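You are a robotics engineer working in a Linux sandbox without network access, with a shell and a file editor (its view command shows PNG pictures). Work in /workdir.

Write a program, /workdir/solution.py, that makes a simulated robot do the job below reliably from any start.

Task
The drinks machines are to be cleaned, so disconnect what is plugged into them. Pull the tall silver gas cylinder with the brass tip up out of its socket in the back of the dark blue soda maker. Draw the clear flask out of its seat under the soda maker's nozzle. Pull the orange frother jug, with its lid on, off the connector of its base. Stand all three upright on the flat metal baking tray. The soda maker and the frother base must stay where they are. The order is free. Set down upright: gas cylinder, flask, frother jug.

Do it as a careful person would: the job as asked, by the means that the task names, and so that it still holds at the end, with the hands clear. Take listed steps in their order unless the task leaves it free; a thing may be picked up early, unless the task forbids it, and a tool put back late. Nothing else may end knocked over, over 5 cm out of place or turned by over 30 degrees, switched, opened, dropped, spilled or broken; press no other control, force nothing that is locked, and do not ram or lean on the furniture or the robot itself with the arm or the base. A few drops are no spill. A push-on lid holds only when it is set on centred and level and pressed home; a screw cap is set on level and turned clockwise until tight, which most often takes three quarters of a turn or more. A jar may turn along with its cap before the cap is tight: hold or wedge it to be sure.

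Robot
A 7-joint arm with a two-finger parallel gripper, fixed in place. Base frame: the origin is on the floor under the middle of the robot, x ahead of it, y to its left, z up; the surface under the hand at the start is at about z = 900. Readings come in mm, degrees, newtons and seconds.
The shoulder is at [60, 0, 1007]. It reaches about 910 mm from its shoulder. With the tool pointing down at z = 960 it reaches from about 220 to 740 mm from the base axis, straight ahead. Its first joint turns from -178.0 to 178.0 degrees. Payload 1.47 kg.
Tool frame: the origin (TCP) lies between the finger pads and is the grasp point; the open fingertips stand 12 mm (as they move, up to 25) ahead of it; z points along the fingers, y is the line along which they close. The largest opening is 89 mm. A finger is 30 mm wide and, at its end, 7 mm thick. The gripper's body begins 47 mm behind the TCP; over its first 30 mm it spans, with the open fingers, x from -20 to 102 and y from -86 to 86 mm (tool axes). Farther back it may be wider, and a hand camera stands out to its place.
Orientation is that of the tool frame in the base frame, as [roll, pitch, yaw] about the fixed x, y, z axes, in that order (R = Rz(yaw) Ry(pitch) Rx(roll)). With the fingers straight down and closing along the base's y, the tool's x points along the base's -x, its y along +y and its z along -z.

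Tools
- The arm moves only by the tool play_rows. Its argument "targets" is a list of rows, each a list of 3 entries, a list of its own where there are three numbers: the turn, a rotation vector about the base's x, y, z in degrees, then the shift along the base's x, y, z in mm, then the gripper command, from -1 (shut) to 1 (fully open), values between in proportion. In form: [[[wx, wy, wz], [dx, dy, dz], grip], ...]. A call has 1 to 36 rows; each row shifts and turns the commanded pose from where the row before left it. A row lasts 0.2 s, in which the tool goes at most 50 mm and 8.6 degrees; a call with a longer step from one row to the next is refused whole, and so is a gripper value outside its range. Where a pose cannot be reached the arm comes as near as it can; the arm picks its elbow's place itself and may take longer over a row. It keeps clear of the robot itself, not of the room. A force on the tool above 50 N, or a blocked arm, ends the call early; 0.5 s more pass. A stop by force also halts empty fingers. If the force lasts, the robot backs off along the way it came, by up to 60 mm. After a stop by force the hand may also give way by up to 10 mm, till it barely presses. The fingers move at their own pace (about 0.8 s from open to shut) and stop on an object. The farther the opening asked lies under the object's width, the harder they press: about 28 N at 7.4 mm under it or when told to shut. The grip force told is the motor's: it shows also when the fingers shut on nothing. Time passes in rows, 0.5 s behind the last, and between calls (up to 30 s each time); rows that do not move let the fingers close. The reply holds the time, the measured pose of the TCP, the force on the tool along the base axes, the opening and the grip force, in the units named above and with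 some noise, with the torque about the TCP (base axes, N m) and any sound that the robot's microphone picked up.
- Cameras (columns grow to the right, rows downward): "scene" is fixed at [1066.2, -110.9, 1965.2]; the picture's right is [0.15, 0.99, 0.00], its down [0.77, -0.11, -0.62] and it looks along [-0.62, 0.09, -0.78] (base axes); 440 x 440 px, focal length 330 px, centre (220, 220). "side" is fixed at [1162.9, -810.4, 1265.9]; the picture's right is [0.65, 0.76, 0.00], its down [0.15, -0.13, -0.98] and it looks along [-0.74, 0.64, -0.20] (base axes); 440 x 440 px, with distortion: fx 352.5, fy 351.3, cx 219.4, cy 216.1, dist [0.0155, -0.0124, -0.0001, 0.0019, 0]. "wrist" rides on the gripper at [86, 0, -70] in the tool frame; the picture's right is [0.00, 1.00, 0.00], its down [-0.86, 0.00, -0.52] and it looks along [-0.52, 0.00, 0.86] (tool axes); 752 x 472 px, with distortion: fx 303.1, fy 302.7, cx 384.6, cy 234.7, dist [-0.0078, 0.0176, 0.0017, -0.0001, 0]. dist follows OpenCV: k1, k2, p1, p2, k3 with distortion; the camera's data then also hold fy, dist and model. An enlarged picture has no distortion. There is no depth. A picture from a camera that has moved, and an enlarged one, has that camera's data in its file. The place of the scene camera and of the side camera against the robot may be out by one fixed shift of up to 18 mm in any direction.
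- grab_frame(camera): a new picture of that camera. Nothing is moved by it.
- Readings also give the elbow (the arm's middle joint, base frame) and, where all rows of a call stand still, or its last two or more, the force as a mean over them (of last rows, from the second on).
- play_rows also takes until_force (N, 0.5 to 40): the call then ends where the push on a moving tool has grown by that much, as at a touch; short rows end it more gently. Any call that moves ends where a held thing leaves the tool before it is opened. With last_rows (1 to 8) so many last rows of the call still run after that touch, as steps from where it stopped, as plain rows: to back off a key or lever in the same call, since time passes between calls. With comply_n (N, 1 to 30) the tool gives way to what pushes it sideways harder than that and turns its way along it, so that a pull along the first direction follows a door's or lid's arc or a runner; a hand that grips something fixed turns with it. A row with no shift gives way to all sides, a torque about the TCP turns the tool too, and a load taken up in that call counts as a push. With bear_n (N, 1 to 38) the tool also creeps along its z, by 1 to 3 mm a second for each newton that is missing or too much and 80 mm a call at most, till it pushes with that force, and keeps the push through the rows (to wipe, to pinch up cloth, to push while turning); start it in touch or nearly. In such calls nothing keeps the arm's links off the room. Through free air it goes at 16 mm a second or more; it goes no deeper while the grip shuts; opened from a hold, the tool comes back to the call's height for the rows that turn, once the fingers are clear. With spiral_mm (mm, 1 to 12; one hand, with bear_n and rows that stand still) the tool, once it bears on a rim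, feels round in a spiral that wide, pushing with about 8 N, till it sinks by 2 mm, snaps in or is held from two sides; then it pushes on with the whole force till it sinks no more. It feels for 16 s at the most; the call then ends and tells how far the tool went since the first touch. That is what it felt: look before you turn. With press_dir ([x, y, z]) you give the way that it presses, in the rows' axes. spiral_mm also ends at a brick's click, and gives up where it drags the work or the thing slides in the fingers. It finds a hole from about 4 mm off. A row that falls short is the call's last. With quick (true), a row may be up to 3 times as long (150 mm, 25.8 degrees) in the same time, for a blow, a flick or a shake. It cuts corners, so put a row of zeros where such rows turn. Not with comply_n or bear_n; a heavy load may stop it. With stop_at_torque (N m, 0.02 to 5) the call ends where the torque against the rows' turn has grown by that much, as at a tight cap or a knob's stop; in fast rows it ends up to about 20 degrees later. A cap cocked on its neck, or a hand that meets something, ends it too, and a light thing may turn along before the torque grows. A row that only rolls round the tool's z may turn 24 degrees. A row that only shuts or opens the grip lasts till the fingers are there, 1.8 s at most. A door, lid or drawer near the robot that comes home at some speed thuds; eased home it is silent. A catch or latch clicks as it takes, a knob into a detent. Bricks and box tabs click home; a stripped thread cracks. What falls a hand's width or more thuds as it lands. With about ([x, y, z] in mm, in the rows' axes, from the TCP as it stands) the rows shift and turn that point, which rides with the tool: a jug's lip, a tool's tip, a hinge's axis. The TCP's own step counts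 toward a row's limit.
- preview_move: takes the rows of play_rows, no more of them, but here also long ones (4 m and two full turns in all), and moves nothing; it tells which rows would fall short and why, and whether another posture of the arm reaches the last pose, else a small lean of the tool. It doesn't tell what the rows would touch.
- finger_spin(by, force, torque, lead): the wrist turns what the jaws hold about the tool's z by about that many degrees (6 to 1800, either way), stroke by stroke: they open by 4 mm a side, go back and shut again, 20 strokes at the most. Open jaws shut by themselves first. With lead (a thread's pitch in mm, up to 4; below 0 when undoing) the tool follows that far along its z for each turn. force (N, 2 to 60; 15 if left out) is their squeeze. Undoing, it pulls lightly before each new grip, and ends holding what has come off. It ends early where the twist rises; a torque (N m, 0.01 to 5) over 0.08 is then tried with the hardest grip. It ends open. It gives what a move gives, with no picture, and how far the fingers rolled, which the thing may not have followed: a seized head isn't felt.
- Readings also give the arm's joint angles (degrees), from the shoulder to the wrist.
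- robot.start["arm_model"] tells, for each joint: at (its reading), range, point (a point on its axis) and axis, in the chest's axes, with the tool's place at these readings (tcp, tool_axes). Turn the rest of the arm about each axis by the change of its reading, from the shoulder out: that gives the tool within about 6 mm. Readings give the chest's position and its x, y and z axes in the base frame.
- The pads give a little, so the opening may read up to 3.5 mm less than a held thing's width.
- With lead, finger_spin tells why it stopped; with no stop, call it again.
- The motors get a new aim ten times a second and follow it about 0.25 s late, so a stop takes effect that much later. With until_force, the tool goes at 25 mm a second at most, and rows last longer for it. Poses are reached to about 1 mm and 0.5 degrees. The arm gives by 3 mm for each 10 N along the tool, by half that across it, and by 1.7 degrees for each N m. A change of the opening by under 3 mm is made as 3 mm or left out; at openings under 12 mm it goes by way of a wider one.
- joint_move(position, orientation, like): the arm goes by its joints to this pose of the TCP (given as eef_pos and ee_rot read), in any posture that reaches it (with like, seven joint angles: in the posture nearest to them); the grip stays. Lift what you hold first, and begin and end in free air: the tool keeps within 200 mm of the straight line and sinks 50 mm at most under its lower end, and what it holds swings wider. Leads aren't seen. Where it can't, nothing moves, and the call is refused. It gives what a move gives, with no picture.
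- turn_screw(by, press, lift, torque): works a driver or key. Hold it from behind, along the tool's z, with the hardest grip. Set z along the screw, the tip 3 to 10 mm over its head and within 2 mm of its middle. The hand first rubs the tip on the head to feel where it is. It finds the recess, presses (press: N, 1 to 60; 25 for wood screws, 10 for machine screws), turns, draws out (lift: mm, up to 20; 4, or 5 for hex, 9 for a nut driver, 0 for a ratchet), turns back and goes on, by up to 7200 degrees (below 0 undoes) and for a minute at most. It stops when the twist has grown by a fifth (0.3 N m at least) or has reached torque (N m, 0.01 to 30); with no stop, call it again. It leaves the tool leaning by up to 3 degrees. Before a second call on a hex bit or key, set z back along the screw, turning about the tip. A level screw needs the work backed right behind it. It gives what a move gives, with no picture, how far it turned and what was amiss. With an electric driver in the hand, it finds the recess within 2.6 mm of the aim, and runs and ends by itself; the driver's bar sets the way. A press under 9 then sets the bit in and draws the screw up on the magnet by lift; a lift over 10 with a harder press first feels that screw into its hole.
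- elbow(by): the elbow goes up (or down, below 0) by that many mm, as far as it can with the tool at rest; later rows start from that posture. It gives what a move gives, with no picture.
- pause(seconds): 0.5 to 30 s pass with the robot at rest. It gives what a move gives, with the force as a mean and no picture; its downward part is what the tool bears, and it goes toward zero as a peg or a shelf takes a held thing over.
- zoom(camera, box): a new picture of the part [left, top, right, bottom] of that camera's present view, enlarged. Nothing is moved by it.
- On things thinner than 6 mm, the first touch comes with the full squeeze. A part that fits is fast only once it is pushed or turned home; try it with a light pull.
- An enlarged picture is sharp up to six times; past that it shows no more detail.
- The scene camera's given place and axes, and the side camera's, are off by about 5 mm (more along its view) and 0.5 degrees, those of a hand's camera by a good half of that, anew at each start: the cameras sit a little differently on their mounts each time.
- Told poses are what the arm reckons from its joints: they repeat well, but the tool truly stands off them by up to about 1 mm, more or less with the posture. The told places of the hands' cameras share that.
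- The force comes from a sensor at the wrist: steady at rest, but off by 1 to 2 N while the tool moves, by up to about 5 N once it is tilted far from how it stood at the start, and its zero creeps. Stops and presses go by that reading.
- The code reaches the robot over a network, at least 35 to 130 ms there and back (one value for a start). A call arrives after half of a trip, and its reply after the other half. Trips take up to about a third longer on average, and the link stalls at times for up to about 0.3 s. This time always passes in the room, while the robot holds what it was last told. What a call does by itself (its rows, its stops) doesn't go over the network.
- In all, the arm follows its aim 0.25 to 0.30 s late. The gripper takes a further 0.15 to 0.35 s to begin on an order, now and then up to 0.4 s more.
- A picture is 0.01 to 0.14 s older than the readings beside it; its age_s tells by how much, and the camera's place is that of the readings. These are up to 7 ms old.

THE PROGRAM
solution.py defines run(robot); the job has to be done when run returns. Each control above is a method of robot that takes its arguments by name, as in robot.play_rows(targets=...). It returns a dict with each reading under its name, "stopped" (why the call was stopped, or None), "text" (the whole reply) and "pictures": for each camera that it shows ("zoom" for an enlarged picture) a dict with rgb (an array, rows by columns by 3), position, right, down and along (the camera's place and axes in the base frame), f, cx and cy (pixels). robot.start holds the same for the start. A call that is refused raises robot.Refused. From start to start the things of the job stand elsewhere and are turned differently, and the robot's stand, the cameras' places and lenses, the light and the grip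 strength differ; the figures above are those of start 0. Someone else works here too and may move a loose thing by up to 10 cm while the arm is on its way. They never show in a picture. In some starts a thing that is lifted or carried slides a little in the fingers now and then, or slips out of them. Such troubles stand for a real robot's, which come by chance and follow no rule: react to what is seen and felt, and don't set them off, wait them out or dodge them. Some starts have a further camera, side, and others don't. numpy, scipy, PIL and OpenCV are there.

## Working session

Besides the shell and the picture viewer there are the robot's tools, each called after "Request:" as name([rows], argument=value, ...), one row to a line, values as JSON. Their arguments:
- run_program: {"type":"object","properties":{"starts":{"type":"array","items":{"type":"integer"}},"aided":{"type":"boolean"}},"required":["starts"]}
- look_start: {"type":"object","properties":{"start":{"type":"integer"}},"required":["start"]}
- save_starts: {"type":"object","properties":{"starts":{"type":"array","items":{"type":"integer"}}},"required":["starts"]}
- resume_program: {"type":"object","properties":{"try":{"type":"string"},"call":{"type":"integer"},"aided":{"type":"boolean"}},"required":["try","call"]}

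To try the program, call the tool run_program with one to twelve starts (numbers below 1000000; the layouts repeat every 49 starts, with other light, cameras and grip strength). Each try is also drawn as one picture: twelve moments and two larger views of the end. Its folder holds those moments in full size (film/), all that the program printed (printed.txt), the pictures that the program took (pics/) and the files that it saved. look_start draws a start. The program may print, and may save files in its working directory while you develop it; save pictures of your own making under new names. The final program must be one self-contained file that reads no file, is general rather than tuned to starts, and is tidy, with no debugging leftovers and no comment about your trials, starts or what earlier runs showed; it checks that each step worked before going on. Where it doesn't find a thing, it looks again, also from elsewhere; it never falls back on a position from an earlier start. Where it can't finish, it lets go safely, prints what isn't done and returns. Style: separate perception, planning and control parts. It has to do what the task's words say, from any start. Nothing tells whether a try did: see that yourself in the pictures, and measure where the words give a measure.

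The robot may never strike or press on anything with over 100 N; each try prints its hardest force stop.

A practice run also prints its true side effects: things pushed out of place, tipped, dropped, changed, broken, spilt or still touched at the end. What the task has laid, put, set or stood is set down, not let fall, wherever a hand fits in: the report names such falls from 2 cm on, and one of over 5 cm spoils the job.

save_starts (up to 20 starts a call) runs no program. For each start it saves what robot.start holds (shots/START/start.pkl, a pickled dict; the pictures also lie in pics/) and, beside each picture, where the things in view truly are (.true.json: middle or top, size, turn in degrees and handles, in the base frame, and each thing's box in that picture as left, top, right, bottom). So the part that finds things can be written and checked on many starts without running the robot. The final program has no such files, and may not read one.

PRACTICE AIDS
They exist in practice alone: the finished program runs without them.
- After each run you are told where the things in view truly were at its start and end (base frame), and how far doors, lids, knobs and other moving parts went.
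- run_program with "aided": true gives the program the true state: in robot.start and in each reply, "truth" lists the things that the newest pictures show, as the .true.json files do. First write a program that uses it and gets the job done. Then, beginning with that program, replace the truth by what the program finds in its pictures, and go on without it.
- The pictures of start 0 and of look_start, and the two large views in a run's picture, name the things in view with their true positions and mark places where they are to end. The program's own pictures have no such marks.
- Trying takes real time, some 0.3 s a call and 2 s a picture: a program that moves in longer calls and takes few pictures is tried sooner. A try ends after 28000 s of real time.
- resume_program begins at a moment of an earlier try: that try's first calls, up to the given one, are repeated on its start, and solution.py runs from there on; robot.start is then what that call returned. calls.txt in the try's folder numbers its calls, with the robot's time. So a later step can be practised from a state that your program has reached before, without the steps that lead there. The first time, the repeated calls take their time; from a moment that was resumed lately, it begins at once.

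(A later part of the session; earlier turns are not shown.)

```bash
cd /workdir; ls; ls dev dev/src; cat dev/src/a_head.py; cat dev/src/c_plan.py
```

```text
dev
pics
runs
shots
solution.py
start0
dev:
build.py
feas.py
lib.py
m1.png
m2.png
mont.py
ov.py
pred.py
src
tab.py
why.py
zero.py

dev/src:
a_head.py
c_plan.py
x_1.py
x_dev.py
import numpy as np
import cv2
from scipy.spatial.transform import Rotation

TABLE = 900.0
UP = np.array([0.0, 0.0, 1.0])


def heading(deg):
    """Level unit vector at an angle from the base's x."""
    return np.array([np.cos(np.radians(deg)), np.sin(np.radians(deg)), 0.0])


def turn(vector_deg):
    return Rotation.from_rotvec(vector_deg, degrees=True).as_matrix()


def turn_between(a, b):
    """Rotation vector (degrees, base axes) that takes orientation a to b."""
    return Rotation.from_matrix(b @ np.swapaxes(a, -1, -2)).as_rotvec(degrees=True)


def tool_axes(azimuth, pitch, camera_up=True):
    """Fingers along `azimuth`, dipped by `pitch`, closing along a level line."""
    z = np.cos(np.radians(pitch)) * heading(azimuth) - np.sin(np.radians(pitch)) * UP
    y = heading(azimuth + (-90 if camera_up else 90))
    return np.column_stack([np.cross(y, z), y, z])
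# =============================================================================
# Planning
# =============================================================================

# Capsules (link, one end, other end, radius) of the arm standing straight up, from the shoulder.
ARM_CAPSULES = [
    (0, (0, 0, -240), (0, 0, -70), 52), (1, (0, 0, 0), (0, 80, 0), 51),
    (2, (0, 85, 0), (0, 85, 105), 49), (2, (0, 45, 108), (0, 0, 110), 49),
    (2, (0, 0, 165), (0, 0, 165), 48), (3, (15, 0, 215), (15, 0, 215), 50),
    (3, (45, 10, 285), (52, -25, 293), 51), (4, (52, -72, 293), (-25, -72, 390), 49),
    (4, (-25, -35, 392), (-25, 0, 395), 51), (5, (-25, 0, 445), (-25, 0, 495), 45),
    (5, (-25, -35, 540), (-25, -56, 635), 44), (6, (-25, 10, 635), (-25, -20, 635), 48),
    (6, (-65, 0, 632), (-105, 0, 625), 50), (6, (-60, 0, 675), (-101, 0, 675), 45),
    (6, (-101, 0, 715), (-101, 0, 715), 43)]


def prism(x, y, yaw, half_x, half_y, radius, foot, top):
    """An upright box with rounded corners; with no half sizes, a round post."""
    return np.array([x, y, np.radians(yaw), half_x, half_y, radius, foot, top], float)


ROBOT_STAND = [prism(25, 42, 0, 155, 180, 0, 0, 750), prism(-100, 170, 0, 0, 0, 65, 0, 1520),
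               prism(-100, 168, 0, 85, 100, 20, 1470, 1630), prism(-1350, 0, 0, 1000, 2000, 0, 0, 2500)]


def prism_distance(points, prisms):
    """Signed distance of points (..., 3) to each prism: (..., len(prisms))."""
    x, y, yaw, half_x, half_y, radius, foot, top = np.asarray(prisms, np.float32).T
    points = points.astype(np.float32)
    dx, dy, z = points[..., 0, None] - x, points[..., 1, None] - y, points[..., 2, None]
    u = np.abs(dx * np.cos(yaw) + dy * np.sin(yaw)) - half_x
    v = np.abs(dy * np.cos(yaw) - dx * np.sin(yaw)) - half_y
    return corner_distance(corner_distance(u, v) - radius, np.maximum(z - top, foot - z))


def corner_distance(a, b):
    return np.sqrt(np.maximum(a, 0) ** 2 + np.maximum(b, 0) ** 2) + np.minimum(np.maximum(a, b), 0)


def hand_spheres(opening):
    """Rows of (x, y, z, radius) in the tool frame: palm, camera, the box opposite it, and the fingers."""
    half = opening / 2
    swing = np.arcsin((half - 9) / 55)
    joint, bend = 55 * np.cos(swing) - 91, np.arcsin(35.5 / 55) - swing
    knuckle = (35 + 42.5 * np.cos(bend) - 20 * np.sin(bend), 42.5 * np.sin(bend) + 20 * np.cos(bend) - 91)
    spheres = [(0, 0, -88, 30), (91, 0, -86, 22), (70, 0, -103, 11), (50, 0, -116, 11), (0, -45, -170, 14)]
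    for s in (-1, 1):
        spheres += [(0, s * 26, -88, 30), (0, s * 12, -128, 40), (-44, s * 7, -96, 17), (-44, s * 7, -114, 17)]
        spheres += [(x, s * y, -59, 15) for x in (-10, 10) for y in (13, 38)]
        spheres += [(x, s * (half + 3.5), joint + 56, 4.5) for x in (-11, 0, 11)]
        spheres += [(x, s * (half + 7), joint + z, 7.5) for x in (-9, 9) for z in (43, 27)]
        spheres += [(0, s * (half + 11), joint + 13, 11), (0, s * (half + 26), joint, 11), (0, s * knuckle[0], knuckle[1], 12)]
    return np.array(spheres, float)


class Arm:
    """Kinematics for batches of postures (rows of seven joint angles in degrees)."""

    def __init__(self, start):
        model = start["arm_model"]
        chest, rot, shift = np.array(start["chest position"]), np.eye(3), np.zeros(3)
        points, axes = [], []
        for point, axis, angle in zip(model["point"], model["axis"], model["at"]):
            points.append(rot @ point + shift)
            axes.append(rot @ axis / np.linalg.norm(axis))
            undo = turn(-angle * axes[-1])
            rot, shift = undo @ rot, undo @ (shift - points[-1]) + points[-1]
        self.points, self.axes = np.array(points) + chest, np.array(axes)
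        self.tcp = rot @ model["tcp"] + shift + chest
        self.tcp_axes = Rotation.from_matrix(rot @ np.array(model["tool_axes"]).T).as_matrix()
        self.low, self.high = (np.array(model["range"]) + [6, -6]).T
        self.skew = np.array([np.cross(np.eye(3), a) for a in self.axes])
        self.skew2 = self.skew @ self.skew
        links, spheres = [], []
        for link, a, b, radius in ARM_CAPSULES:
            for centre in np.linspace(a, b, int(np.ceil(np.linalg.norm(np.subtract(a, b)) / 45)) + 1):
                links.append(link)
                spheres.append([*(centre + self.points[0]), radius])
        self.sphere_links, self.spheres = np.array(links), np.array(spheres)

    def links(self, q):
        """Turn and shift of every link from where it lies in the upright posture."""
        angle = np.radians(np.atleast_2d(q))[:, :, None, None]
        local = np.eye(3) + np.sin(angle) * self.skew + (1 - np.cos(angle)) * self.skew2
        offset = self.points[..., None] - local @ self.points[..., None]
        rot, shift = np.empty((len(local), 8, 3, 3)), np.zeros((len(local), 8, 3, 1))
        rot[:, 0] = np.eye(3)
        for j in range(7):
            shift[:, j + 1] = shift[:, j] + rot[:, j] @ offset[:, j]
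            rot[:, j + 1] = rot[:, j] @ local[:, j]
        return rot, shift[..., 0]

    def tool(self, q, links=None):
        rot, shift = links or self.links(q)
        return rot[:, 7] @ self.tcp + shift[:, 7], rot[:, 7] @ self.tcp_axes

    def _joint_axes(self, links):
        return (links[0][:, :7] @ self.axes[..., None])[..., 0]

    def solve(self, seeds, pos, rot, steps=30):
        """Postures near the seeds that reach the pose(s), and which of them do."""
        q, lever = np.array(seeds, float).reshape(-1, 7), 300.0
        for step in range(steps + 1):
            links = self.links(q)
            at, axes = self.tool(q, links)
            error = np.hstack([pos - at, np.radians(turn_between(axes, rot)) * lever])
            miss = np.linalg.norm(error, axis=1)
            if step == steps or miss.max() < 0.05:
                return q, miss < 0.5
            spin = self._joint_axes(links)
            pivot = (links[0][:, :7] @ self.points[..., None])[..., 0] + links[1][:, :7]
            jac = np.concatenate([np.cross(spin, at[:, None] - pivot), spin * lever], axis=2)
            damping = (25 + 4 * miss)[:, None, None] * np.eye(6)
            move = np.degrees(jac @ np.linalg.solve(jac.transpose(0, 2, 1) @ jac + damping, error[..., None]))[..., 0]
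            move *= np.minimum(1, 30 / (np.abs(move).max(axis=1, keepdims=True) + 1e-9))
            q = np.clip(q + move, self.low, self.high)

    def tilt(self, q, up):
        """Degrees by which the tool's direction `up` leans from the vertical."""
        return np.degrees(np.arccos(np.clip((self.tool(q)[1] @ up)[:, 2], -1, 1)))

    def level(self, q, up, steps=4):
        """The nearest postures in which the tool's direction `up` is vertical."""
        q = np.array(q, float).reshape(-1, 7)
        for _ in range(steps):
            links = self.links(q)
            now = self.tool(q, links)[1] @ up
            jac = np.cross(self._joint_axes(links), now[:, None])
            gram = jac.transpose(0, 2, 1) @ jac + 1e-3 * np.eye(3)
            q = np.clip(q + np.degrees(jac @ np.linalg.solve(gram, (UP - now)[..., None]))[..., 0], self.low, self.high)
        return q


class Space:
    """Clearance of the arm, the hand and what it holds from a set of obstacles and from itself."""

    def __init__(self, arm, prisms, opening, load=None):
        self.arm, self.prisms = arm, np.array(list(prisms) + ROBOT_STAND)
        carried = hand_spheres(opening) if load is None else np.vstack([hand_spheres(opening), load])
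        self.centres = np.vstack([arm.spheres[:, :3], carried[:, :3] @ arm.tcp_axes.T + arm.tcp])
        self.radii = np.r_[arm.spheres[:, 3], carried[:, 3]]
        self.links = np.r_[arm.sphere_links, np.full(len(carried), 7)]
        self.moving = self.links >= 2
        apart = self.links[:, None] - self.links[None, :]
        self.pairs = np.nonzero((apart >= 4) | ((self.links[:, None] == 7) & (self.links[None, :] == 4)))

    def clearance(self, q):
        rot, shift = self.arm.links(q)
        centres = np.empty((len(rot), len(self.links), 3), np.float32)
        for link in range(8):
            mine = self.links == link
            centres[:, mine] = self.centres[mine] @ rot[:, link].transpose(0, 2, 1) + shift[:, link, None]
        room = prism_distance(centres[:, self.moving], self.prisms).min(axis=2) - self.radii[self.moving]
        a, b = self.pairs
        own = np.linalg.norm(centres[:, a] - centres[:, b], axis=2) - self.radii[a] - self.radii[b]
        return np.minimum(room.min(axis=1), own.min(axis=1))


class Router:
    """Finds joint paths through a Space (two trees grown toward each other), keeping `up` vertical if given."""

    WEIGHT = np.array([1.0, 1.0, 0.7, 0.8, 0.45, 0.45, 0.25])
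    MAX_TILT = 3.0

    def __init__(self, space, margin, rng, up=None):
        self.arm, self.space, self.margin, self.rng, self.up = space.arm, space, margin, rng, up

    def length(self, a, b):
        return np.linalg.norm((np.asarray(a) - b) * self.WEIGHT, axis=-1)

    def _line(self, a, b):
        return np.linspace(a, b, int(self.length(a, b) / 1.5) + 2)[1:]

    def _walk(self, a, b):
        """Postures from a toward b as far as the way is free, and whether they arrive."""
        q = self._line(a, b)
        good = np.ones(len(q), bool)
        if self.up is not None:
            q = self.arm.level(q, self.up)
            good = (self.arm.tilt(q, self.up) < 1.0) & (self.length(q, np.vstack([a, q[:-1]])) < 4.0)
        for i in range(0, len(q), 24):
            good[i:i + 24] &= self.space.clearance(q[i:i + 24]) >= self.margin
            if not good[i:i + 24].all():
                return q[:np.argmin(good)], False
        return q, True

    def _search(self, start, goals, tries):
        trees = [([start], [None]), (list(goals), [None] * len(goals))]

        def grow(tree, target, reach):
            nodes, parents = tree
            gaps = self.length(nodes, target)
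            near = int(np.argmin(gaps))
            aim = nodes[near] + (target - nodes[near]) * min(1, reach / (gaps[near] + 1e-9))
            steps, arrived = self._walk(nodes[near], aim)
            for q in steps[(len(steps) - 1) % 6::6]:
                nodes.append(q)
                parents.append(near)
                near = len(nodes) - 1
            return near, arrived, len(steps)

        def branch(tree, node):
            return [] if node is None else branch(tree, tree[1][node]) + [tree[0][node]]

        for attempt in range(tries):
            side = attempt % 2
            if attempt < 2 * len(goals) and side == 0:
                end, arrived, _ = grow(trees[0], goals[attempt // 2], np.inf)
                if arrived:
                    return branch(trees[0], end)
                continue
            target = self.rng.uniform(self.arm.low, self.arm.high)
            if self.rng.random() < 0.7:
                mix = self.rng.random()
                target = mix * start + (1 - mix) * goals[self.rng.integers(len(goals))] + self.rng.normal(0, 35, 7)
                target = np.clip(target, self.arm.low, self.arm.high)
            new, _, count = grow(trees[side], target, 50.0)
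            if count:
                met, arrived, _ = grow(trees[1 - side], trees[side][0][new], np.inf)
                if arrived:
                    ends = (met, new) if side else (new, met)
                    return branch(trees[0], ends[0]) + branch(trees[1], ends[1])[::-1]
        return None

    def _shorten(self, path):
        path = np.array(path)
        for _ in range(60):
            i, j = np.sort(self.rng.integers(len(path), size=2))
            old = self.length(path[i:j], path[i + 1:j + 1]).sum()
            if old > 1.03 * self.length(path[i], path[j]) + 1:
                steps, arrived = self._walk(path[i], path[j])
                if arrived and self.length(steps, np.vstack([path[i], steps[:-1]])).sum() < old:
                    path = np.vstack([path[:i + 1], steps[(len(steps) - 1) % 3::3], path[j + 1:]])
        return path

    def _straight(self, a, b):
        q = self._line(a, b)
        if self.up is not None and self.arm.tilt(q, self.up).max() > self.MAX_TILT:
            return False
        pos = self.arm.tool(q)[0]
        sag = min(pos[0, 2], pos[-1, 2]) - pos[:, 2].min()
        swing = np.linalg.norm(pos - np.linspace(pos[0], pos[-1], len(pos)), axis=1).max()
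        return sag < 30 and swing < 120 and self.space.clearance(q).min() >= self.margin - 3

    def route(self, start, goals, tries=1500):
        """Few waypoints, joined by straight joint moves, from start to one of the goals; None if not found."""
        path = self._search(np.array(start, float), goals, tries)
        if path is None:
            return None
        path, stops, at = self._shorten(path), [], 0
        while at < len(path) - 1:
            at = next((j for j in range(len(path) - 1, at + 1, -1) if self._straight(path[at], path[j])), at + 1)
            stops.append(path[at])
        return stops
```

```bash
cd /workdir; cat dev/src/x_dev.py; cat dev/src/x_1.py; cat dev/lib.py; cat dev/feas.py; cat dev/build.py
```

```text
import json,time
def truth_world(T,skip=()):
    f=np.array(T['soda flask0']['centre']);c=np.array(T['gas cylinder0']['centre'])
    yaw=np.degrees(np.arctan2(*(f-c)[1::-1]));u=heading(yaw)
    def sm(du,hx,hy,r,z0,z1): p=f+u*du; return prism(p[0],p[1],yaw,hx,hy,r,z0,z1)
    px,py=T['lever citrus press']['centre'][:2]
    ox,oy=px-485,py+120
    W=dict(table=prism(1300+ox,0,0,1010,2000,0,0,900),base=sm(-54,109,62,0,900,924),column=sm(-68,10,30,5,900,1250),head=sm(-4,41,31,7,1172,1232),nozzle=sm(0,0,0,25,1166,1180),hhandle=sm(55,10,20,12,1185,1195),
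      cyl=sm(-123,0,0,30,900,1168),cyl2=sm(-123,0,0,21,900,1186),cyl3=sm(-123,0,0,12,900,1225),socket=sm(-123,0,0,38,900,961),flask=sm(0,0,0,40,900,1075),flask2=sm(0,0,0,31,900,1098),flask3=sm(0,0,0,21,900,1135),
      phead=prism(px-30,py,0,72,26,0,1228,1292),pram=prism(px+15,py,0,0,0,10,1200,1332),pcone=prism(px+15,py,0,0,0,56,1040,1215),pcol=prism(px-70,py,0,12,0,16,900,1240),
      lever=prism(px-44,py+48,0,9,0,9,1250,1350),lever2=prism(px-57,py+50,0,7,0,8,1350,1440),lever3=prism(px-70,py+50,0,8,0,13,1435,1540),pbase=prism(px,py,0,115,75,0,900,920),
      spinner=prism(820+ox,275+oy,0,0,0,125,900,1080),gjug=prism(680+ox,483+oy,0,10,0,55,900,1050),strip=prism(335+ox,900+oy,0,30,485,0,900,1013),plug=prism(385+ox,610+oy,0,25,25,0,900,990),
      egg=prism(520+ox,770+oy,0,0,0,100,900,1060),jug=prism(510+ox,500+oy,0,0,0,47,900,1053),knob=prism(510+ox,500+oy,0,0,0,11,900,1072),jbase=prism(510+ox,500+oy,0,0,0,58,900,930),
      jh=prism(510+ox,581+oy,0,0,0,6,954,1036),jh2=prism(510+ox,560+oy,0,0,16,6,1026,1038),jh3=prism(510+ox,560+oy,0,0,16,6,954,966),glasses=prism(680+ox,-120+oy,0,0,50,38,900,995))
    return {k:v for k,v in W.items() if k not in skip},f,c,yaw
class Dev:
    def __init__(s,robot):
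        s.r=robot;s.o=robot.start;s.arm=Arm(robot.start);s.rng=np.random.default_rng(0);s.T={};s.see()
        for n in ['soda flask','gas cylinder']: s.T[n+'0']=s.T[n]
    def see(s):
        for t in s.o.get('truth',[]): s.T[t['name']]=t
    def call(s,name,**k):
        s.o=getattr(s.r,name)(**k);s.see()
        if name not in('zoom','grab_frame'):
            o=s.o;print(name,o['clock'],o['eef_pos'],o['ee_rot'],'F',o['ft_force'],'T',o['torque'],'w',o['gripper_width'],o['gripper_force'],'q',o['joint angles'],o['stopped'] or '', [l for l in o['text'].split('\n') if 'sound' in l.lower() or 'heard' in l.lower()] or '')
            s.q=np.array(o['joint angles']);s.pos=np.array(o['eef_pos']);s.rot=Rotation.from_euler('xyz',o['ee_rot'],degrees=True).as_matrix();s.w=o['gripper_width']
        return s.o
    def cands(s,pos,rot,space,n=150):
        q0=np.array(s.o.get('joint angles',getattr(s,'q',None)))
        q,ok=s.arm.solve(np.vstack([q0,s.rng.uniform(s.arm.low,s.arm.high,(n,7))]),pos,rot,40)
        q=q[ok]
        if not len(q): return q,q
        return q,space.clearance(q)
    def goto(s,pos,rot,W,load=None,up=None,margin=20,pref=None):
        if not hasattr(s,'q'): s.q=np.array(s.o['joint angles']);s.w=s.o['gripper_width']
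        sp=Space(s.arm,W.values(),s.w,load)
        q,c=s.cands(np.array(pos,float),rot,sp)
        if not len(q) or c.max()<8: print('UNREACHABLE',pos,c.max() if len(q) else None);return False
        margin=min(margin,c.max()-3,sp.clearance(s.q)[0]-1)
        R=Router(sp,margin,s.rng,up)
        lim=np.minimum(q-s.arm.low,s.arm.high-q).min(1)
        sc=np.minimum(c,50)+np.minimum(lim,20)-0.1*R.length(q,s.q)-1000*(c<margin)
        q=q[np.argsort(-sc)[:3]]
        t=time.time();path=R.route(s.q,list(q))
        print('plan',round(time.time()-t,2),'margin',round(float(margin),1),None if path is None else len(path))
        if path is None: return False
        for w in path:
            p,r=s.arm.tool(w)
            print('   want',w.round(1))
            s.call('joint_move',position=p[0].tolist(),orientation=Rotation.from_matrix(r[0]).as_euler('xyz',degrees=True).tolist(),like=w.tolist())
        return True
    def line(s,d,grip,step=15,w=(0,0,0),still=0,**k):
        d=np.array(d,float);w=np.array(w,float);n=max(1,int(np.ceil(max(np.linalg.norm(d)/step,np.linalg.norm(w)/4))))
        return s.call('play_rows',targets=[[(w/n).tolist(),(d/n).tolist(),grip]]*n+[[[0,0,0],[0,0,0],grip]]*still,**k)
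    def zoom(s,cam,P,half):
        p=s.r.start['pictures'][cam] if cam!='wrist' else s.call('grab_frame',camera='wrist')['pictures']['wrist']
        d=np.array(P)-p['position']; z=d@p['along'];uv=np.array([p['cx']+p['f']*(d@p['right'])/z, p['cy']+p['f']*(d@p['down'])/z]);r=half*p['f']/z
        h,w=p['rgb'].shape[:2]
        try: s.call('zoom',camera=cam,box=[int(max(0,uv[0]-r)),int(max(0,uv[1]-r)),int(min(w,uv[0]+r)),int(min(h,uv[1]+r))])
        except s.r.Refused as e: print(e)
CAM=np.array([86,0,-70.]);CAM_AXES=np.array([[0,1,0],[-0.856,0,-0.517],[-0.517,0,0.856]]).T
def look_pose(eye,target,flip=False):
    a=np.array(target,float)-eye;a/=np.linalg.norm(a);r=np.cross(a,UP);r/=np.linalg.norm(r)
    if flip:r=-r
    R=Rotation.from_matrix(np.column_stack([r,np.cross(a,r),a])@CAM_AXES.T).as_matrix()
    return eye-R@CAM,R
def run(robot):
    d=Dev(robot);W,f,c,yaw=truth_world(d.T);arm=d.arm
    log=[]
    d.line([0,0,0],1)
    o=robot.preview_move(targets=[[[0,0,0],[0,-100,50],1],[[0,-60,0],[0,0,0],1],[[0,0,0],[900,0,0],1]]);print(o)
    for pos,R in [([250,-400,1350],tool_axes(180,90)),([250,-400,1350],tool_axes(-60,90,False)),([350,-550,1300],tool_axes(-60,10,False)),([200,-600,1200],tool_axes(-130,5,False)),([150,-350,1300],tool_axes(-170,5,False)),([350,-500,1200],tool_axes(-80,30,False)),([500,-450,1150],tool_axes(-10,30,False)),([200,-300,1300],tool_axes(-50,80,False))]:
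        dp=np.array(pos)-d.pos;w=turn_between(d.rot,R);n=int(np.ceil(max(np.linalg.norm(dp)/100,np.linalg.norm(w)/24)))
        for k in range(n):
            q0=d.q.copy();d.line(dp/n,1,step=25,w=w/n)
            log.append([q0.tolist(),d.q.tolist(),d.pos.tolist(),d.rot.tolist()])
    for by in [-40,-40,60,60]:
        o=d.call('elbow',by=by);print(o['elbow'])
    json.dump(log,open('log.json','w'))
import numpy as np, cv2, json, pickle, glob
from scipy.spatial.transform import Rotation as Ro
np.set_printoptions(precision=2,suppress=True,linewidth=150)
PTS=np.array([[60,0,0],[60,0,0],[60,0,293],[112.5,0,293],[35,0,635.5],[35,0,635.5],[-41,0,732.5]],float)+[0,0,1007]
AX=np.array([[0,0,1],[0,1,0],[0,0,1],[0,1,0],[0,0,1],[0,1,0],[0,0,1]],float)
TCP=np.array([-41,0,882.4+1007]);TR=np.diag([-1.,-1,1])
def frames(qd):
    R=np.eye(3);t=np.zeros(3);out=[(R,t)]
    for j in range(7):
        Rj=Ro.from_rotvec(np.radians(qd[j])*AX[j]).as_matrix()
        t=t+R@(PTS[j]-Rj@PTS[j]);R=R@Rj;out.append((R,t))
    return out
def proj(p,P):
    d=np.atleast_2d(P)-np.array(p['position']); z=d@np.array(p['along'])
    x=d@np.array(p['right'])/z;y=d@np.array(p['down'])/z
    if 'dist' in p:
        k1,k2,p1,p2,k3=p['dist'];r=x*x+y*y;g=1+k1*r+k2*r*r
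        x,y=x*g+2*p1*x*y+p2*(r+2*x*x),y*g+p1*(r+2*y*y)+2*p2*x*y
    return np.c_[p['cx']+p['f']*x,p['cy']+p.get('fy',p['f'])*y],z
def ray(p,uv):
    uv=np.atleast_2d(np.array(uv,float))
    K=np.array([[p['f'],0,p['cx']],[0,p.get('fy',p['f']),p['cy']],[0,0,1]])
    n=cv2.undistortPoints(uv[:,None],K,np.array(p.get('dist',[0,0,0,0,0]),float))[:,0]
    d=n[:,:1]*p['right']+n[:,1:]*p['down']+np.array(p['along'])
    return d/np.linalg.norm(d,axis=1,keepdims=True)
def load(f):
    p=json.load(open(f.replace('.png','.json')))
    p={k:(np.array(v) if isinstance(v,list) else v) for k,v in p.items()}
    p['rgb']=cv2.imread(f)[:,:,::-1].copy();return p
def start(i): return pickle.load(open(f'/workdir/shots/{i}/start.pkl','rb'))
def truth(i):
    T={}
    for f in glob.glob(f'/workdir/shots/{i}/pics/*.true.json'):
        for t in json.load(open(f))['things']: T[t['name']]=t
    return T
def grid(ims,n,out):
    h=max(i.shape[0] for i in ims);w=max(i.shape[1] for i in ims)
    ims=[cv2.copyMakeBorder(i,0,h-i.shape[0],0,w-i.shape[1],0) for i in ims]
    while len(ims)%n: ims.append(ims[0]*0)
    cv2.imwrite(out,np.vstack([np.hstack(ims[k:k+n]) for k in range(0,len(ims),n)]))
def tri(obs):
    A=np.zeros((3,3));b=np.zeros(3)
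    for p,uv in obs:
        d=ray(p,uv)[0];M=np.eye(3)-np.outer(d,d);A+=M;b+=M@np.array(p['position'])
    return np.linalg.solve(A,b)
def onz(p,uv,z):
    d=ray(p,uv);o=np.array(p['position']);return o+d*((z-o[2])/d[:,2:])
def ortho(p,origin,ax,ay,ext,sc=4,step=10):
    """rectify picture onto the plane origin + a*ax + b*ay, with a grid"""
    a0,a1,b0,b1=ext
    A,B=np.meshgrid(np.arange(a0,a1,1/sc),np.arange(b1,b0,-1/sc))
    P=np.array(origin)+A.reshape(-1,1)*np.array(ax)+B.reshape(-1,1)*np.array(ay)
    uv,_=proj(p,P);uv=(uv-0.5).reshape(A.shape+(2,)).astype(np.float32)
    im=cv2.remap(np.ascontiguousarray(p['rgb'][:,:,::-1]),uv[...,0],uv[...,1],cv2.INTER_CUBIC)
    ov=im.copy()
    for a in range(int(np.ceil(a0/step))*step,int(a1),step):
        x=int((a-a0)*sc);cv2.line(ov,(x,0),(x,im.shape[0]),(0,255,255) if a%50==0 else (255,255,255),1)
    for b in range(int(np.ceil(b0/step))*step,int(b1),step):
        y=int((b1-b)*sc);cv2.line(ov,(0,y),(im.shape[1],y),(0,255,255) if b%50==0 else (255,255,255),1)
    im=cv2.addWeighted(im,0.7,ov,0.3,0)
    for a in range(int(np.ceil(a0/50))*50,int(a1),50): cv2.putText(im,str(a),(int((a-a0)*sc)+2,12),0,0.45,(0,255,255),1)
    for b in range(int(np.ceil(b0/50))*50,int(b1),50): cv2.putText(im,str(b),(2,int((b1-b)*sc)-2),0,0.45,(0,255,255),1)
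    return im
import sys,time; sys.path.insert(0,'/workdir/dev');sys.path.insert(0,'/workdir')
import lib, solution as S, numpy as np
from solution import *
arm=Arm(lib.start(4));rng=np.random.default_rng(0)
def world(i):
    T=lib.truth(i);T['soda flask0']=T['soda flask'];T['gas cylinder0']=T['gas cylinder']
    return truth_world(T)
def hand_clear(pos,rot,w,W):
    h=hand_spheres(w);return (prism_distance(h[:,:3]@rot.T+pos,list(W.values())).min(1)-h[:,3]).min()
def best(pos,rot,W,w,n=40):
    q,ok=arm.solve(rng.uniform(arm.low,arm.high,(n,7)),pos,rot,40);q=q[ok]
    if not len(q): return None
    sp=Space(arm,W.values(),w);sp.moving&=sp.links<7
    return sp.clearance(q).max()
if __name__=='__main__':
    W,f,c,yaw=world(10)
    print('start clear',[round(float(Space(arm,world(i)[0].values(),89).clearance(lib.start(i)['joint angles'])[0])) for i in range(30) if i!=23])
    bar=np.array([*W['jh'][:2],0])
    for dl in (8,14):
      for z in (998,1004):
        print('jug delta',dl,'z',z)
        for p in (20,25,30,35,40):
            o=''
            for az in (-20,-10,-5,0,5,10):
                R=tool_axes(az,p);pos=bar+[0,0,z]-R[:,2]*dl
                b=best(pos,R,W,28)
                o+=f'{az}:{hand_clear(pos,R,28,W):5.1f}/{"--" if b is None else round(float(b))}  '
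            print('  ',p,o)
    W,f,c,yaw=world(26)
    W={k:W[k] for k in ['base','column','head','nozzle','hhandle','cyl','cyl2','cyl3','table']}
    for up in (True,False):
        print('flask camera up',up)
        for p in (0,5,10,15,20):
            o=''
            for rel in (0,20,40,50,60,70,80,90):
                R=tool_axes(yaw+180+rel,p,up);pos=np.array([*f[:2],1126])-R[:,2]*8
                o+=f'{rel}:{hand_clear(pos,R,62,W):5.1f}/{hand_clear(pos+[0,0,11],R,42,W):5.1f}  '
            print('  ',p,o)
import sys
parts=sys.argv[1:]
open('/workdir/solution.py','w').write('\n\n'.join(open(f'/workdir/dev/src/{p}.py').read() for p in parts))
```

View /workdir/start0/pics/000_scene.png

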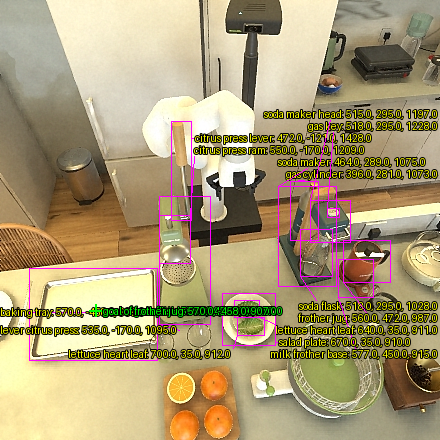

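View /workdir/start0/pics/000_side.png

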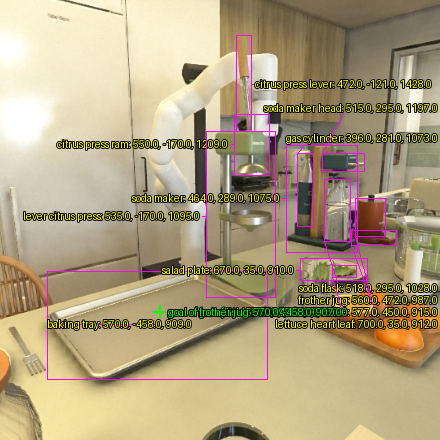

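```bash
cd /workdir; ls runs runs/* | head -80; cat dev/tab.py; python3 dev/tab.py; cat shots/0/pics/*scene*.true.json | head -c 3000
```

```text
runs:
003_start6
004_start4
005_start26
006_start1
006_start7
007_start4
008_start6
009_start26
010_start26
011_start26

runs/003_start6:
calls.txt
film
film.png
pics
printed.txt
solution.py

runs/004_start4:
calls.txt
film
film.png
log.json
pics
printed.txt
solution.py

runs/005_start26:
calls.txt
film
film.png
pics
printed.txt
solution.py

runs/006_start1:
calls.txt
film
film.png
pics
printed.txt
solution.py

runs/006_start7:
calls.txt
film
film.png
pics
printed.txt
solution.py

runs/007_start4:
calls.txt
film
film.png
log.json
pics
printed.txt
solution.py

runs/008_start6:
calls.txt
film
film.png
pics
printed.txt
solution.py

runs/009_start26:
calls.txt
film
film.png
pics
printed.txt
solution.py

runs/010_start26:
calls.txt
import json,pickle,glob,os
for i in sorted(int(x) for x in os.listdir('shots')):
    if not os.path.exists(f'shots/{i}/start.pkl'): continue
    s=pickle.load(open(f'shots/{i}/start.pkl','rb'))
    T={}
    for f in glob.glob(f'shots/{i}/pics/*.true.json'):
        for t in json.load(open(f))['things']: T[t['name']]=t
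    o=f'{i:2d} '
    for n in ['gas cylinder','soda flask','frother jug','baking tray','lever citrus press']:
        t=T.get(n)
        o+= f"{n.split()[-1]} {t['centre'][0]:.0f},{t['centre'][1]:.0f},y{t['yaw']:.0f} " if t else n+' MISSING '
    print(o, 'cam',s['pictures']['scene']['position'].round(), 'side' in s['pictures'], s['eef_pos'])
 0 cylinder 396,281,y97 flask 518,295,y97 jug 560,472,y90 tray 570,-458,y-90 press 535,-170,y90  cam [1066. -111. 1965.] True [407.4, 27.4, 1234.7]
 1 cylinder 381,232,y-12 flask 355,112,y-12 jug 510,472,y90 tray 520,-458,y-90 press 485,-170,y90  cam [ 968. -549. 1852.] True [298.0, 117.7, 1264.9]
 2 cylinder 335,68,y89 flask 458,66,y89 jug 510,472,y90 tray 520,-458,y-90 press 485,-170,y90  cam [ 597.  702. 1832.] True [287.7, 140.5, 1310.3]
 3 cylinder 402,347,y81 flask 524,328,y81 jug 510,572,y90 tray 520,-358,y-90 press 485,-70,y90  cam [1333. -587. 1970.] True [310.2, 79.4, 1293.5]
 4 cylinder 640,326,y-77 flask 521,298,y-77 jug 560,522,y90 tray 570,-408,y-90 press 535,-120,y90  cam [ 616.  669. 1923.] True [283.9, -148.3, 1307.8]
 5 cylinder 537,356,y-84 flask 414,342,y-84 jug 560,522,y90 tray 570,-408,y-90 press 535,-120,y90  cam [ 760.  861. 1635.] True [387.1, 61.6, 1257.7]
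 6 cylinder 536,294,y-85 flask 413,283,y-85 jug 510,522,y90 tray 520,-408,y-90 press 485,-120,y90  cam [1181. -144. 1829.] True [239.1, -269.8, 1284.7]
 7 cylinder 331,331,y-4 flask 322,208,y-4 jug 460,522,y90 tray 470,-408,y-90 press 435,-120,y90  cam [1052. -218. 1873.] True [331.8, -223.6, 1260.5]
 8 cylinder 457,262,y89 flask 580,259,y89 jug 510,522,y90 tray 520,-408,y-90 press 485,-120,y90  cam [ 707.  598. 1941.] True [307.7, -88.5, 1285.6]
 9 cylinder 459,257,y-92 flask 336,262,y-92 jug 510,522,y90 tray 520,-408,y-90 press 485,-120,y90  cam [1068. -558. 1706.] True [259.0, -293.8, 1220.4]
10 cylinder 500,376,y64 flask 611,323,y64 jug 560,572,y90 tray 570,-358,y-90 press 535,-70,y90  cam [ 713. 1044. 2081.] True [379.8, 263.9, 1183.7]
11 cylinder 367,315,y80 flask 488,294,y80 jug 460,522,y90 tray 470,-408,y-90 press 435,-120,y90  cam [1638. -956. 1980.] True [358.0, 158.1, 1219.9]
12 cylinder 514,273,y-97 flask 391,287,y-97 jug 560,572,y90 tray 570,-358,y-90 press 535,-70,y90  cam [1072. -283. 1898.] True [390.3, 37.4, 1209.8]
13 cylinder 459,330,y59 flask 565,268,y59 jug 460,522,y90 tray 470,-408,y-90 press 435,-120,y90  cam [ 640.  874. 1676.] True [289.8, -136.7, 1311.4]
14 cylinder 361,165,y176 flask 370,288,y176 jug 510,522,y90 tray 520,-408,y-90 press 485,-120,y90  cam [1105.   77. 1892.] True [410.9, 80.1, 1235.2]
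15 cylinder 398,177,y-168 flask 372,297,y-168 jug 460,572,y90 tray 470,-358,y-90 press 435,-70,y90  cam [1215.  230. 1722.] True [317.0, 49.1, 1224.6]
16 cylinder 445,169,y-165 flask 412,288,y-165 jug 510,522,y90 tray 520,-408,y-90 press 485,-120,y90  cam [1017. -474. 1845.] True [280.1, -155.7, 1278.6]
17 cylinder 369,303,y75 flask 487,271,y75 jug 460,522,y90 tray 470,-408,y-90 press 435,-120,y90  cam [-278.  626. 1669.] True [392.9, 75.3, 1259.5]
18 cylinder 459,198,y-162 flask 420,315,y-162 jug 560,522,y90 tray 570,-408,y-90 press 535,-120,y90  cam [ 871. -623. 1862.] True [327.1, 170.6, 1256.1]
19 cylinder 369,190,y-151 flask 309,297,y-151 jug 460,522,y90 tray 470,-408,y-90 press 435,-120,y90  cam [1171.  -70. 1767.] True [293.1, -215.8, 1252.9]
20 cylinder 410,352,y82 flask 532,336,y82 jug 560,522,y90 tray 570,-408,y-90 press 535,-120,y90  cam [  92.  499. 1983.] True [397.9, 236.6, 1211.1]
21 cylinder 325,213,y169 flask 348,334,y169 jug 460,522,y90 tray 470,-408,y-90 press 435,-120,y90  cam [ 657.  616. 1913.] True [352.0, 79.5, 1229.7]
22 cylinder 389,-4,y-165 flask 370,121,y-173 jug 460,472,y90 tray 470,-458,y-90 press 435,-171,y90  cam [1126.  231. 1789.] True [236.7, -215.9, 1294.8]
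24 cylinder 610,323,y-100 flask 489,344,y-100 jug 560,572,y90 tray 570,-358,y-90 press 535,-70,y90  cam [ 578.  808. 1841.] True [274.6, -165.5, 1299.3]
25 cylinder 397,35,y162 flask 434,154,y162 jug 510,472,y90 tray 520,-458,y-90 press 485,-170,y90  cam [ 969.  347. 1913.] True [374.9, 113.5, 1257.7]
26 cylinder 394,298,y10 flask 415,177,y10 jug 510,522,y90 tray 520,-408,y-90 press 485,-120,y90  cam [1021. -244. 1939.] True [276.1, -281.8, 1211.8]
27 cylinder 331,121,y179 flask 334,244,y179 jug 460,472,y90 tray 470,-458,y-90 press 435,-170,y90  cam [ 634.  570. 1919.] True [357.6, 160.0, 1250.4]
28 cylinder 423,334,y-95 flask 300,344,y-95 jug 460,572,y90 tray 470,-358,y-90 press 435,-70,y90  cam [ 508.  697. 1935.] True [315.4, 55.8, 1269.1]
29 cylinder 350,252,y99 flask 471,271,y99 jug 460,522,y90 tray 470,-408,y-90 press 435,-120,y90  cam [ 591.  627. 1930.] True [319.9, -22.2, 1231.9]
{"time_s": 0.0, "things": [{"name": "gas cylinder", "centre": [396.0, 281.0, 1073.0], "size": [60.0, 60.0, 305.0], "yaw": 97.0, "tilt": 0, "foot_top_z": [920.0, 1225.0], "box": [290, 181, 318, 240]}, {"name": "baking tray", "centre": [570.0, -458.0, 909.0], "size": [390.0, 270.0, 18.0], "yaw": -90.0, "tilt": 0, "foot_top_z": [900.0, 918.0], "box": [29, 268, 157, 360]}, {"name": "soda flask", "centre": [518.0, 295.0, 1028.0], "size": [80.0, 78.0, 215.0], "yaw": 97.0, "tilt": 0, "foot_top_z": [920.0, 1135.0], "box": [300, 229, 332, 276]}, {"name": "frother jug", "centre": [560.0, 472.0, 987.0], "size": [136.0, 92.0, 125.0], "yaw": 90.0, "tilt": 0, "foot_top_z": [924.0, 1049.0], "handles": [[560.0, 532.0, 996.0]], "box": [343, 240, 390, 282]}, {"name": "soda maker", "centre": [464.0, 289.0, 1075.0], "size": [124.0, 218.0, 350.0], "yaw": 97.0, "tilt": 0, "foot_top_z": [900.0, 1250.0], "box":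 [278, 186, 336, 286]}, {"name": "milk frother base", "centre": [577.0, 450.0, 915.0], "size": [116.0, 150.0, 29.0], "yaw": 90.0, "tilt": 0, "foot_top_z": [900.0, 929.0], "box": [338, 259, 373, 297]}, {"name": "citrus press ram", "centre": [550.0, -170.0, 1209.0], "moves": "slides", "axis": [0.0, 0.0, -1.0], "now": -0.0, "shut_open": [0.0, 85.0], "box": [159, 215, 190, 263]}, {"name": "citrus press lever", "centre": [472.0, -121.0, 1428.0], "handles": [[463.0, -120.0, 1485.0]], "moves": "turns", "axis": [0.0, 1.0, 0.0], "pivot": [500.0, -130.0, 1260.0], "now": -0.0, "shut_open": [0.0, 105.0], "box": [171, 121, 191, 220]}, {"name": "lever citrus press", "centre": [535.0, -170.0, 1095.0], "size": [168.0, 230.0, 390.0], "yaw": 90.0, "tilt": 0, "foot_top_z": [900.0, 1290.0], "box": [159, 196, 210, 324]}, {"name": "gas key", "centre": [518.0, 295.0, 1228.0], "handles": [[518.0, 295.0, 1231.0]], "moves": "slides", "axis": [0.0, 0.0, -1.0], "now": -0.0, "shut_open": [0.0, 3.0], "box": [327, 208, 339, 217]}, {"name": "soda maker head", "centre": [515.0, 295.0, 1197.0], "handles": [[587.0, 303.0, 1190.0]], "moves": "slides", "axis": [0.0, 0.0, -1.0], "now": 0.4, "shut_open": [0.0, 30.0], "box": [310, 200, 350, 242]}, {"name": "lettuce heart leaf", "centre": [640.0, 35.0, 911.0], "size": [87.0, 57.0, 13.0], "yaw": 90.0, "tilt": 0, "foot_top_z": [905.0, 918.0], "box": [234, 300, 259, 317]}, {"name": "salad plate", "centre": [670.0, 35.0, 910.0], "size": [176.0, 176.0, 20.0], "yaw": 90.0, "tilt": 0, "foot_top_z": [900.0, 920.0], "box": [222, 293, 275, 345]}, {"name": "lettuce heart leaf", "centre": [700.0, 35.0, 912.0], "size": [87.0, 57.0, 14.0], "yaw": 90.0, "tilt": 0, "foot_top_z": [905.0, 919.0], "box": [237, 317, 264, 335]}]}
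```

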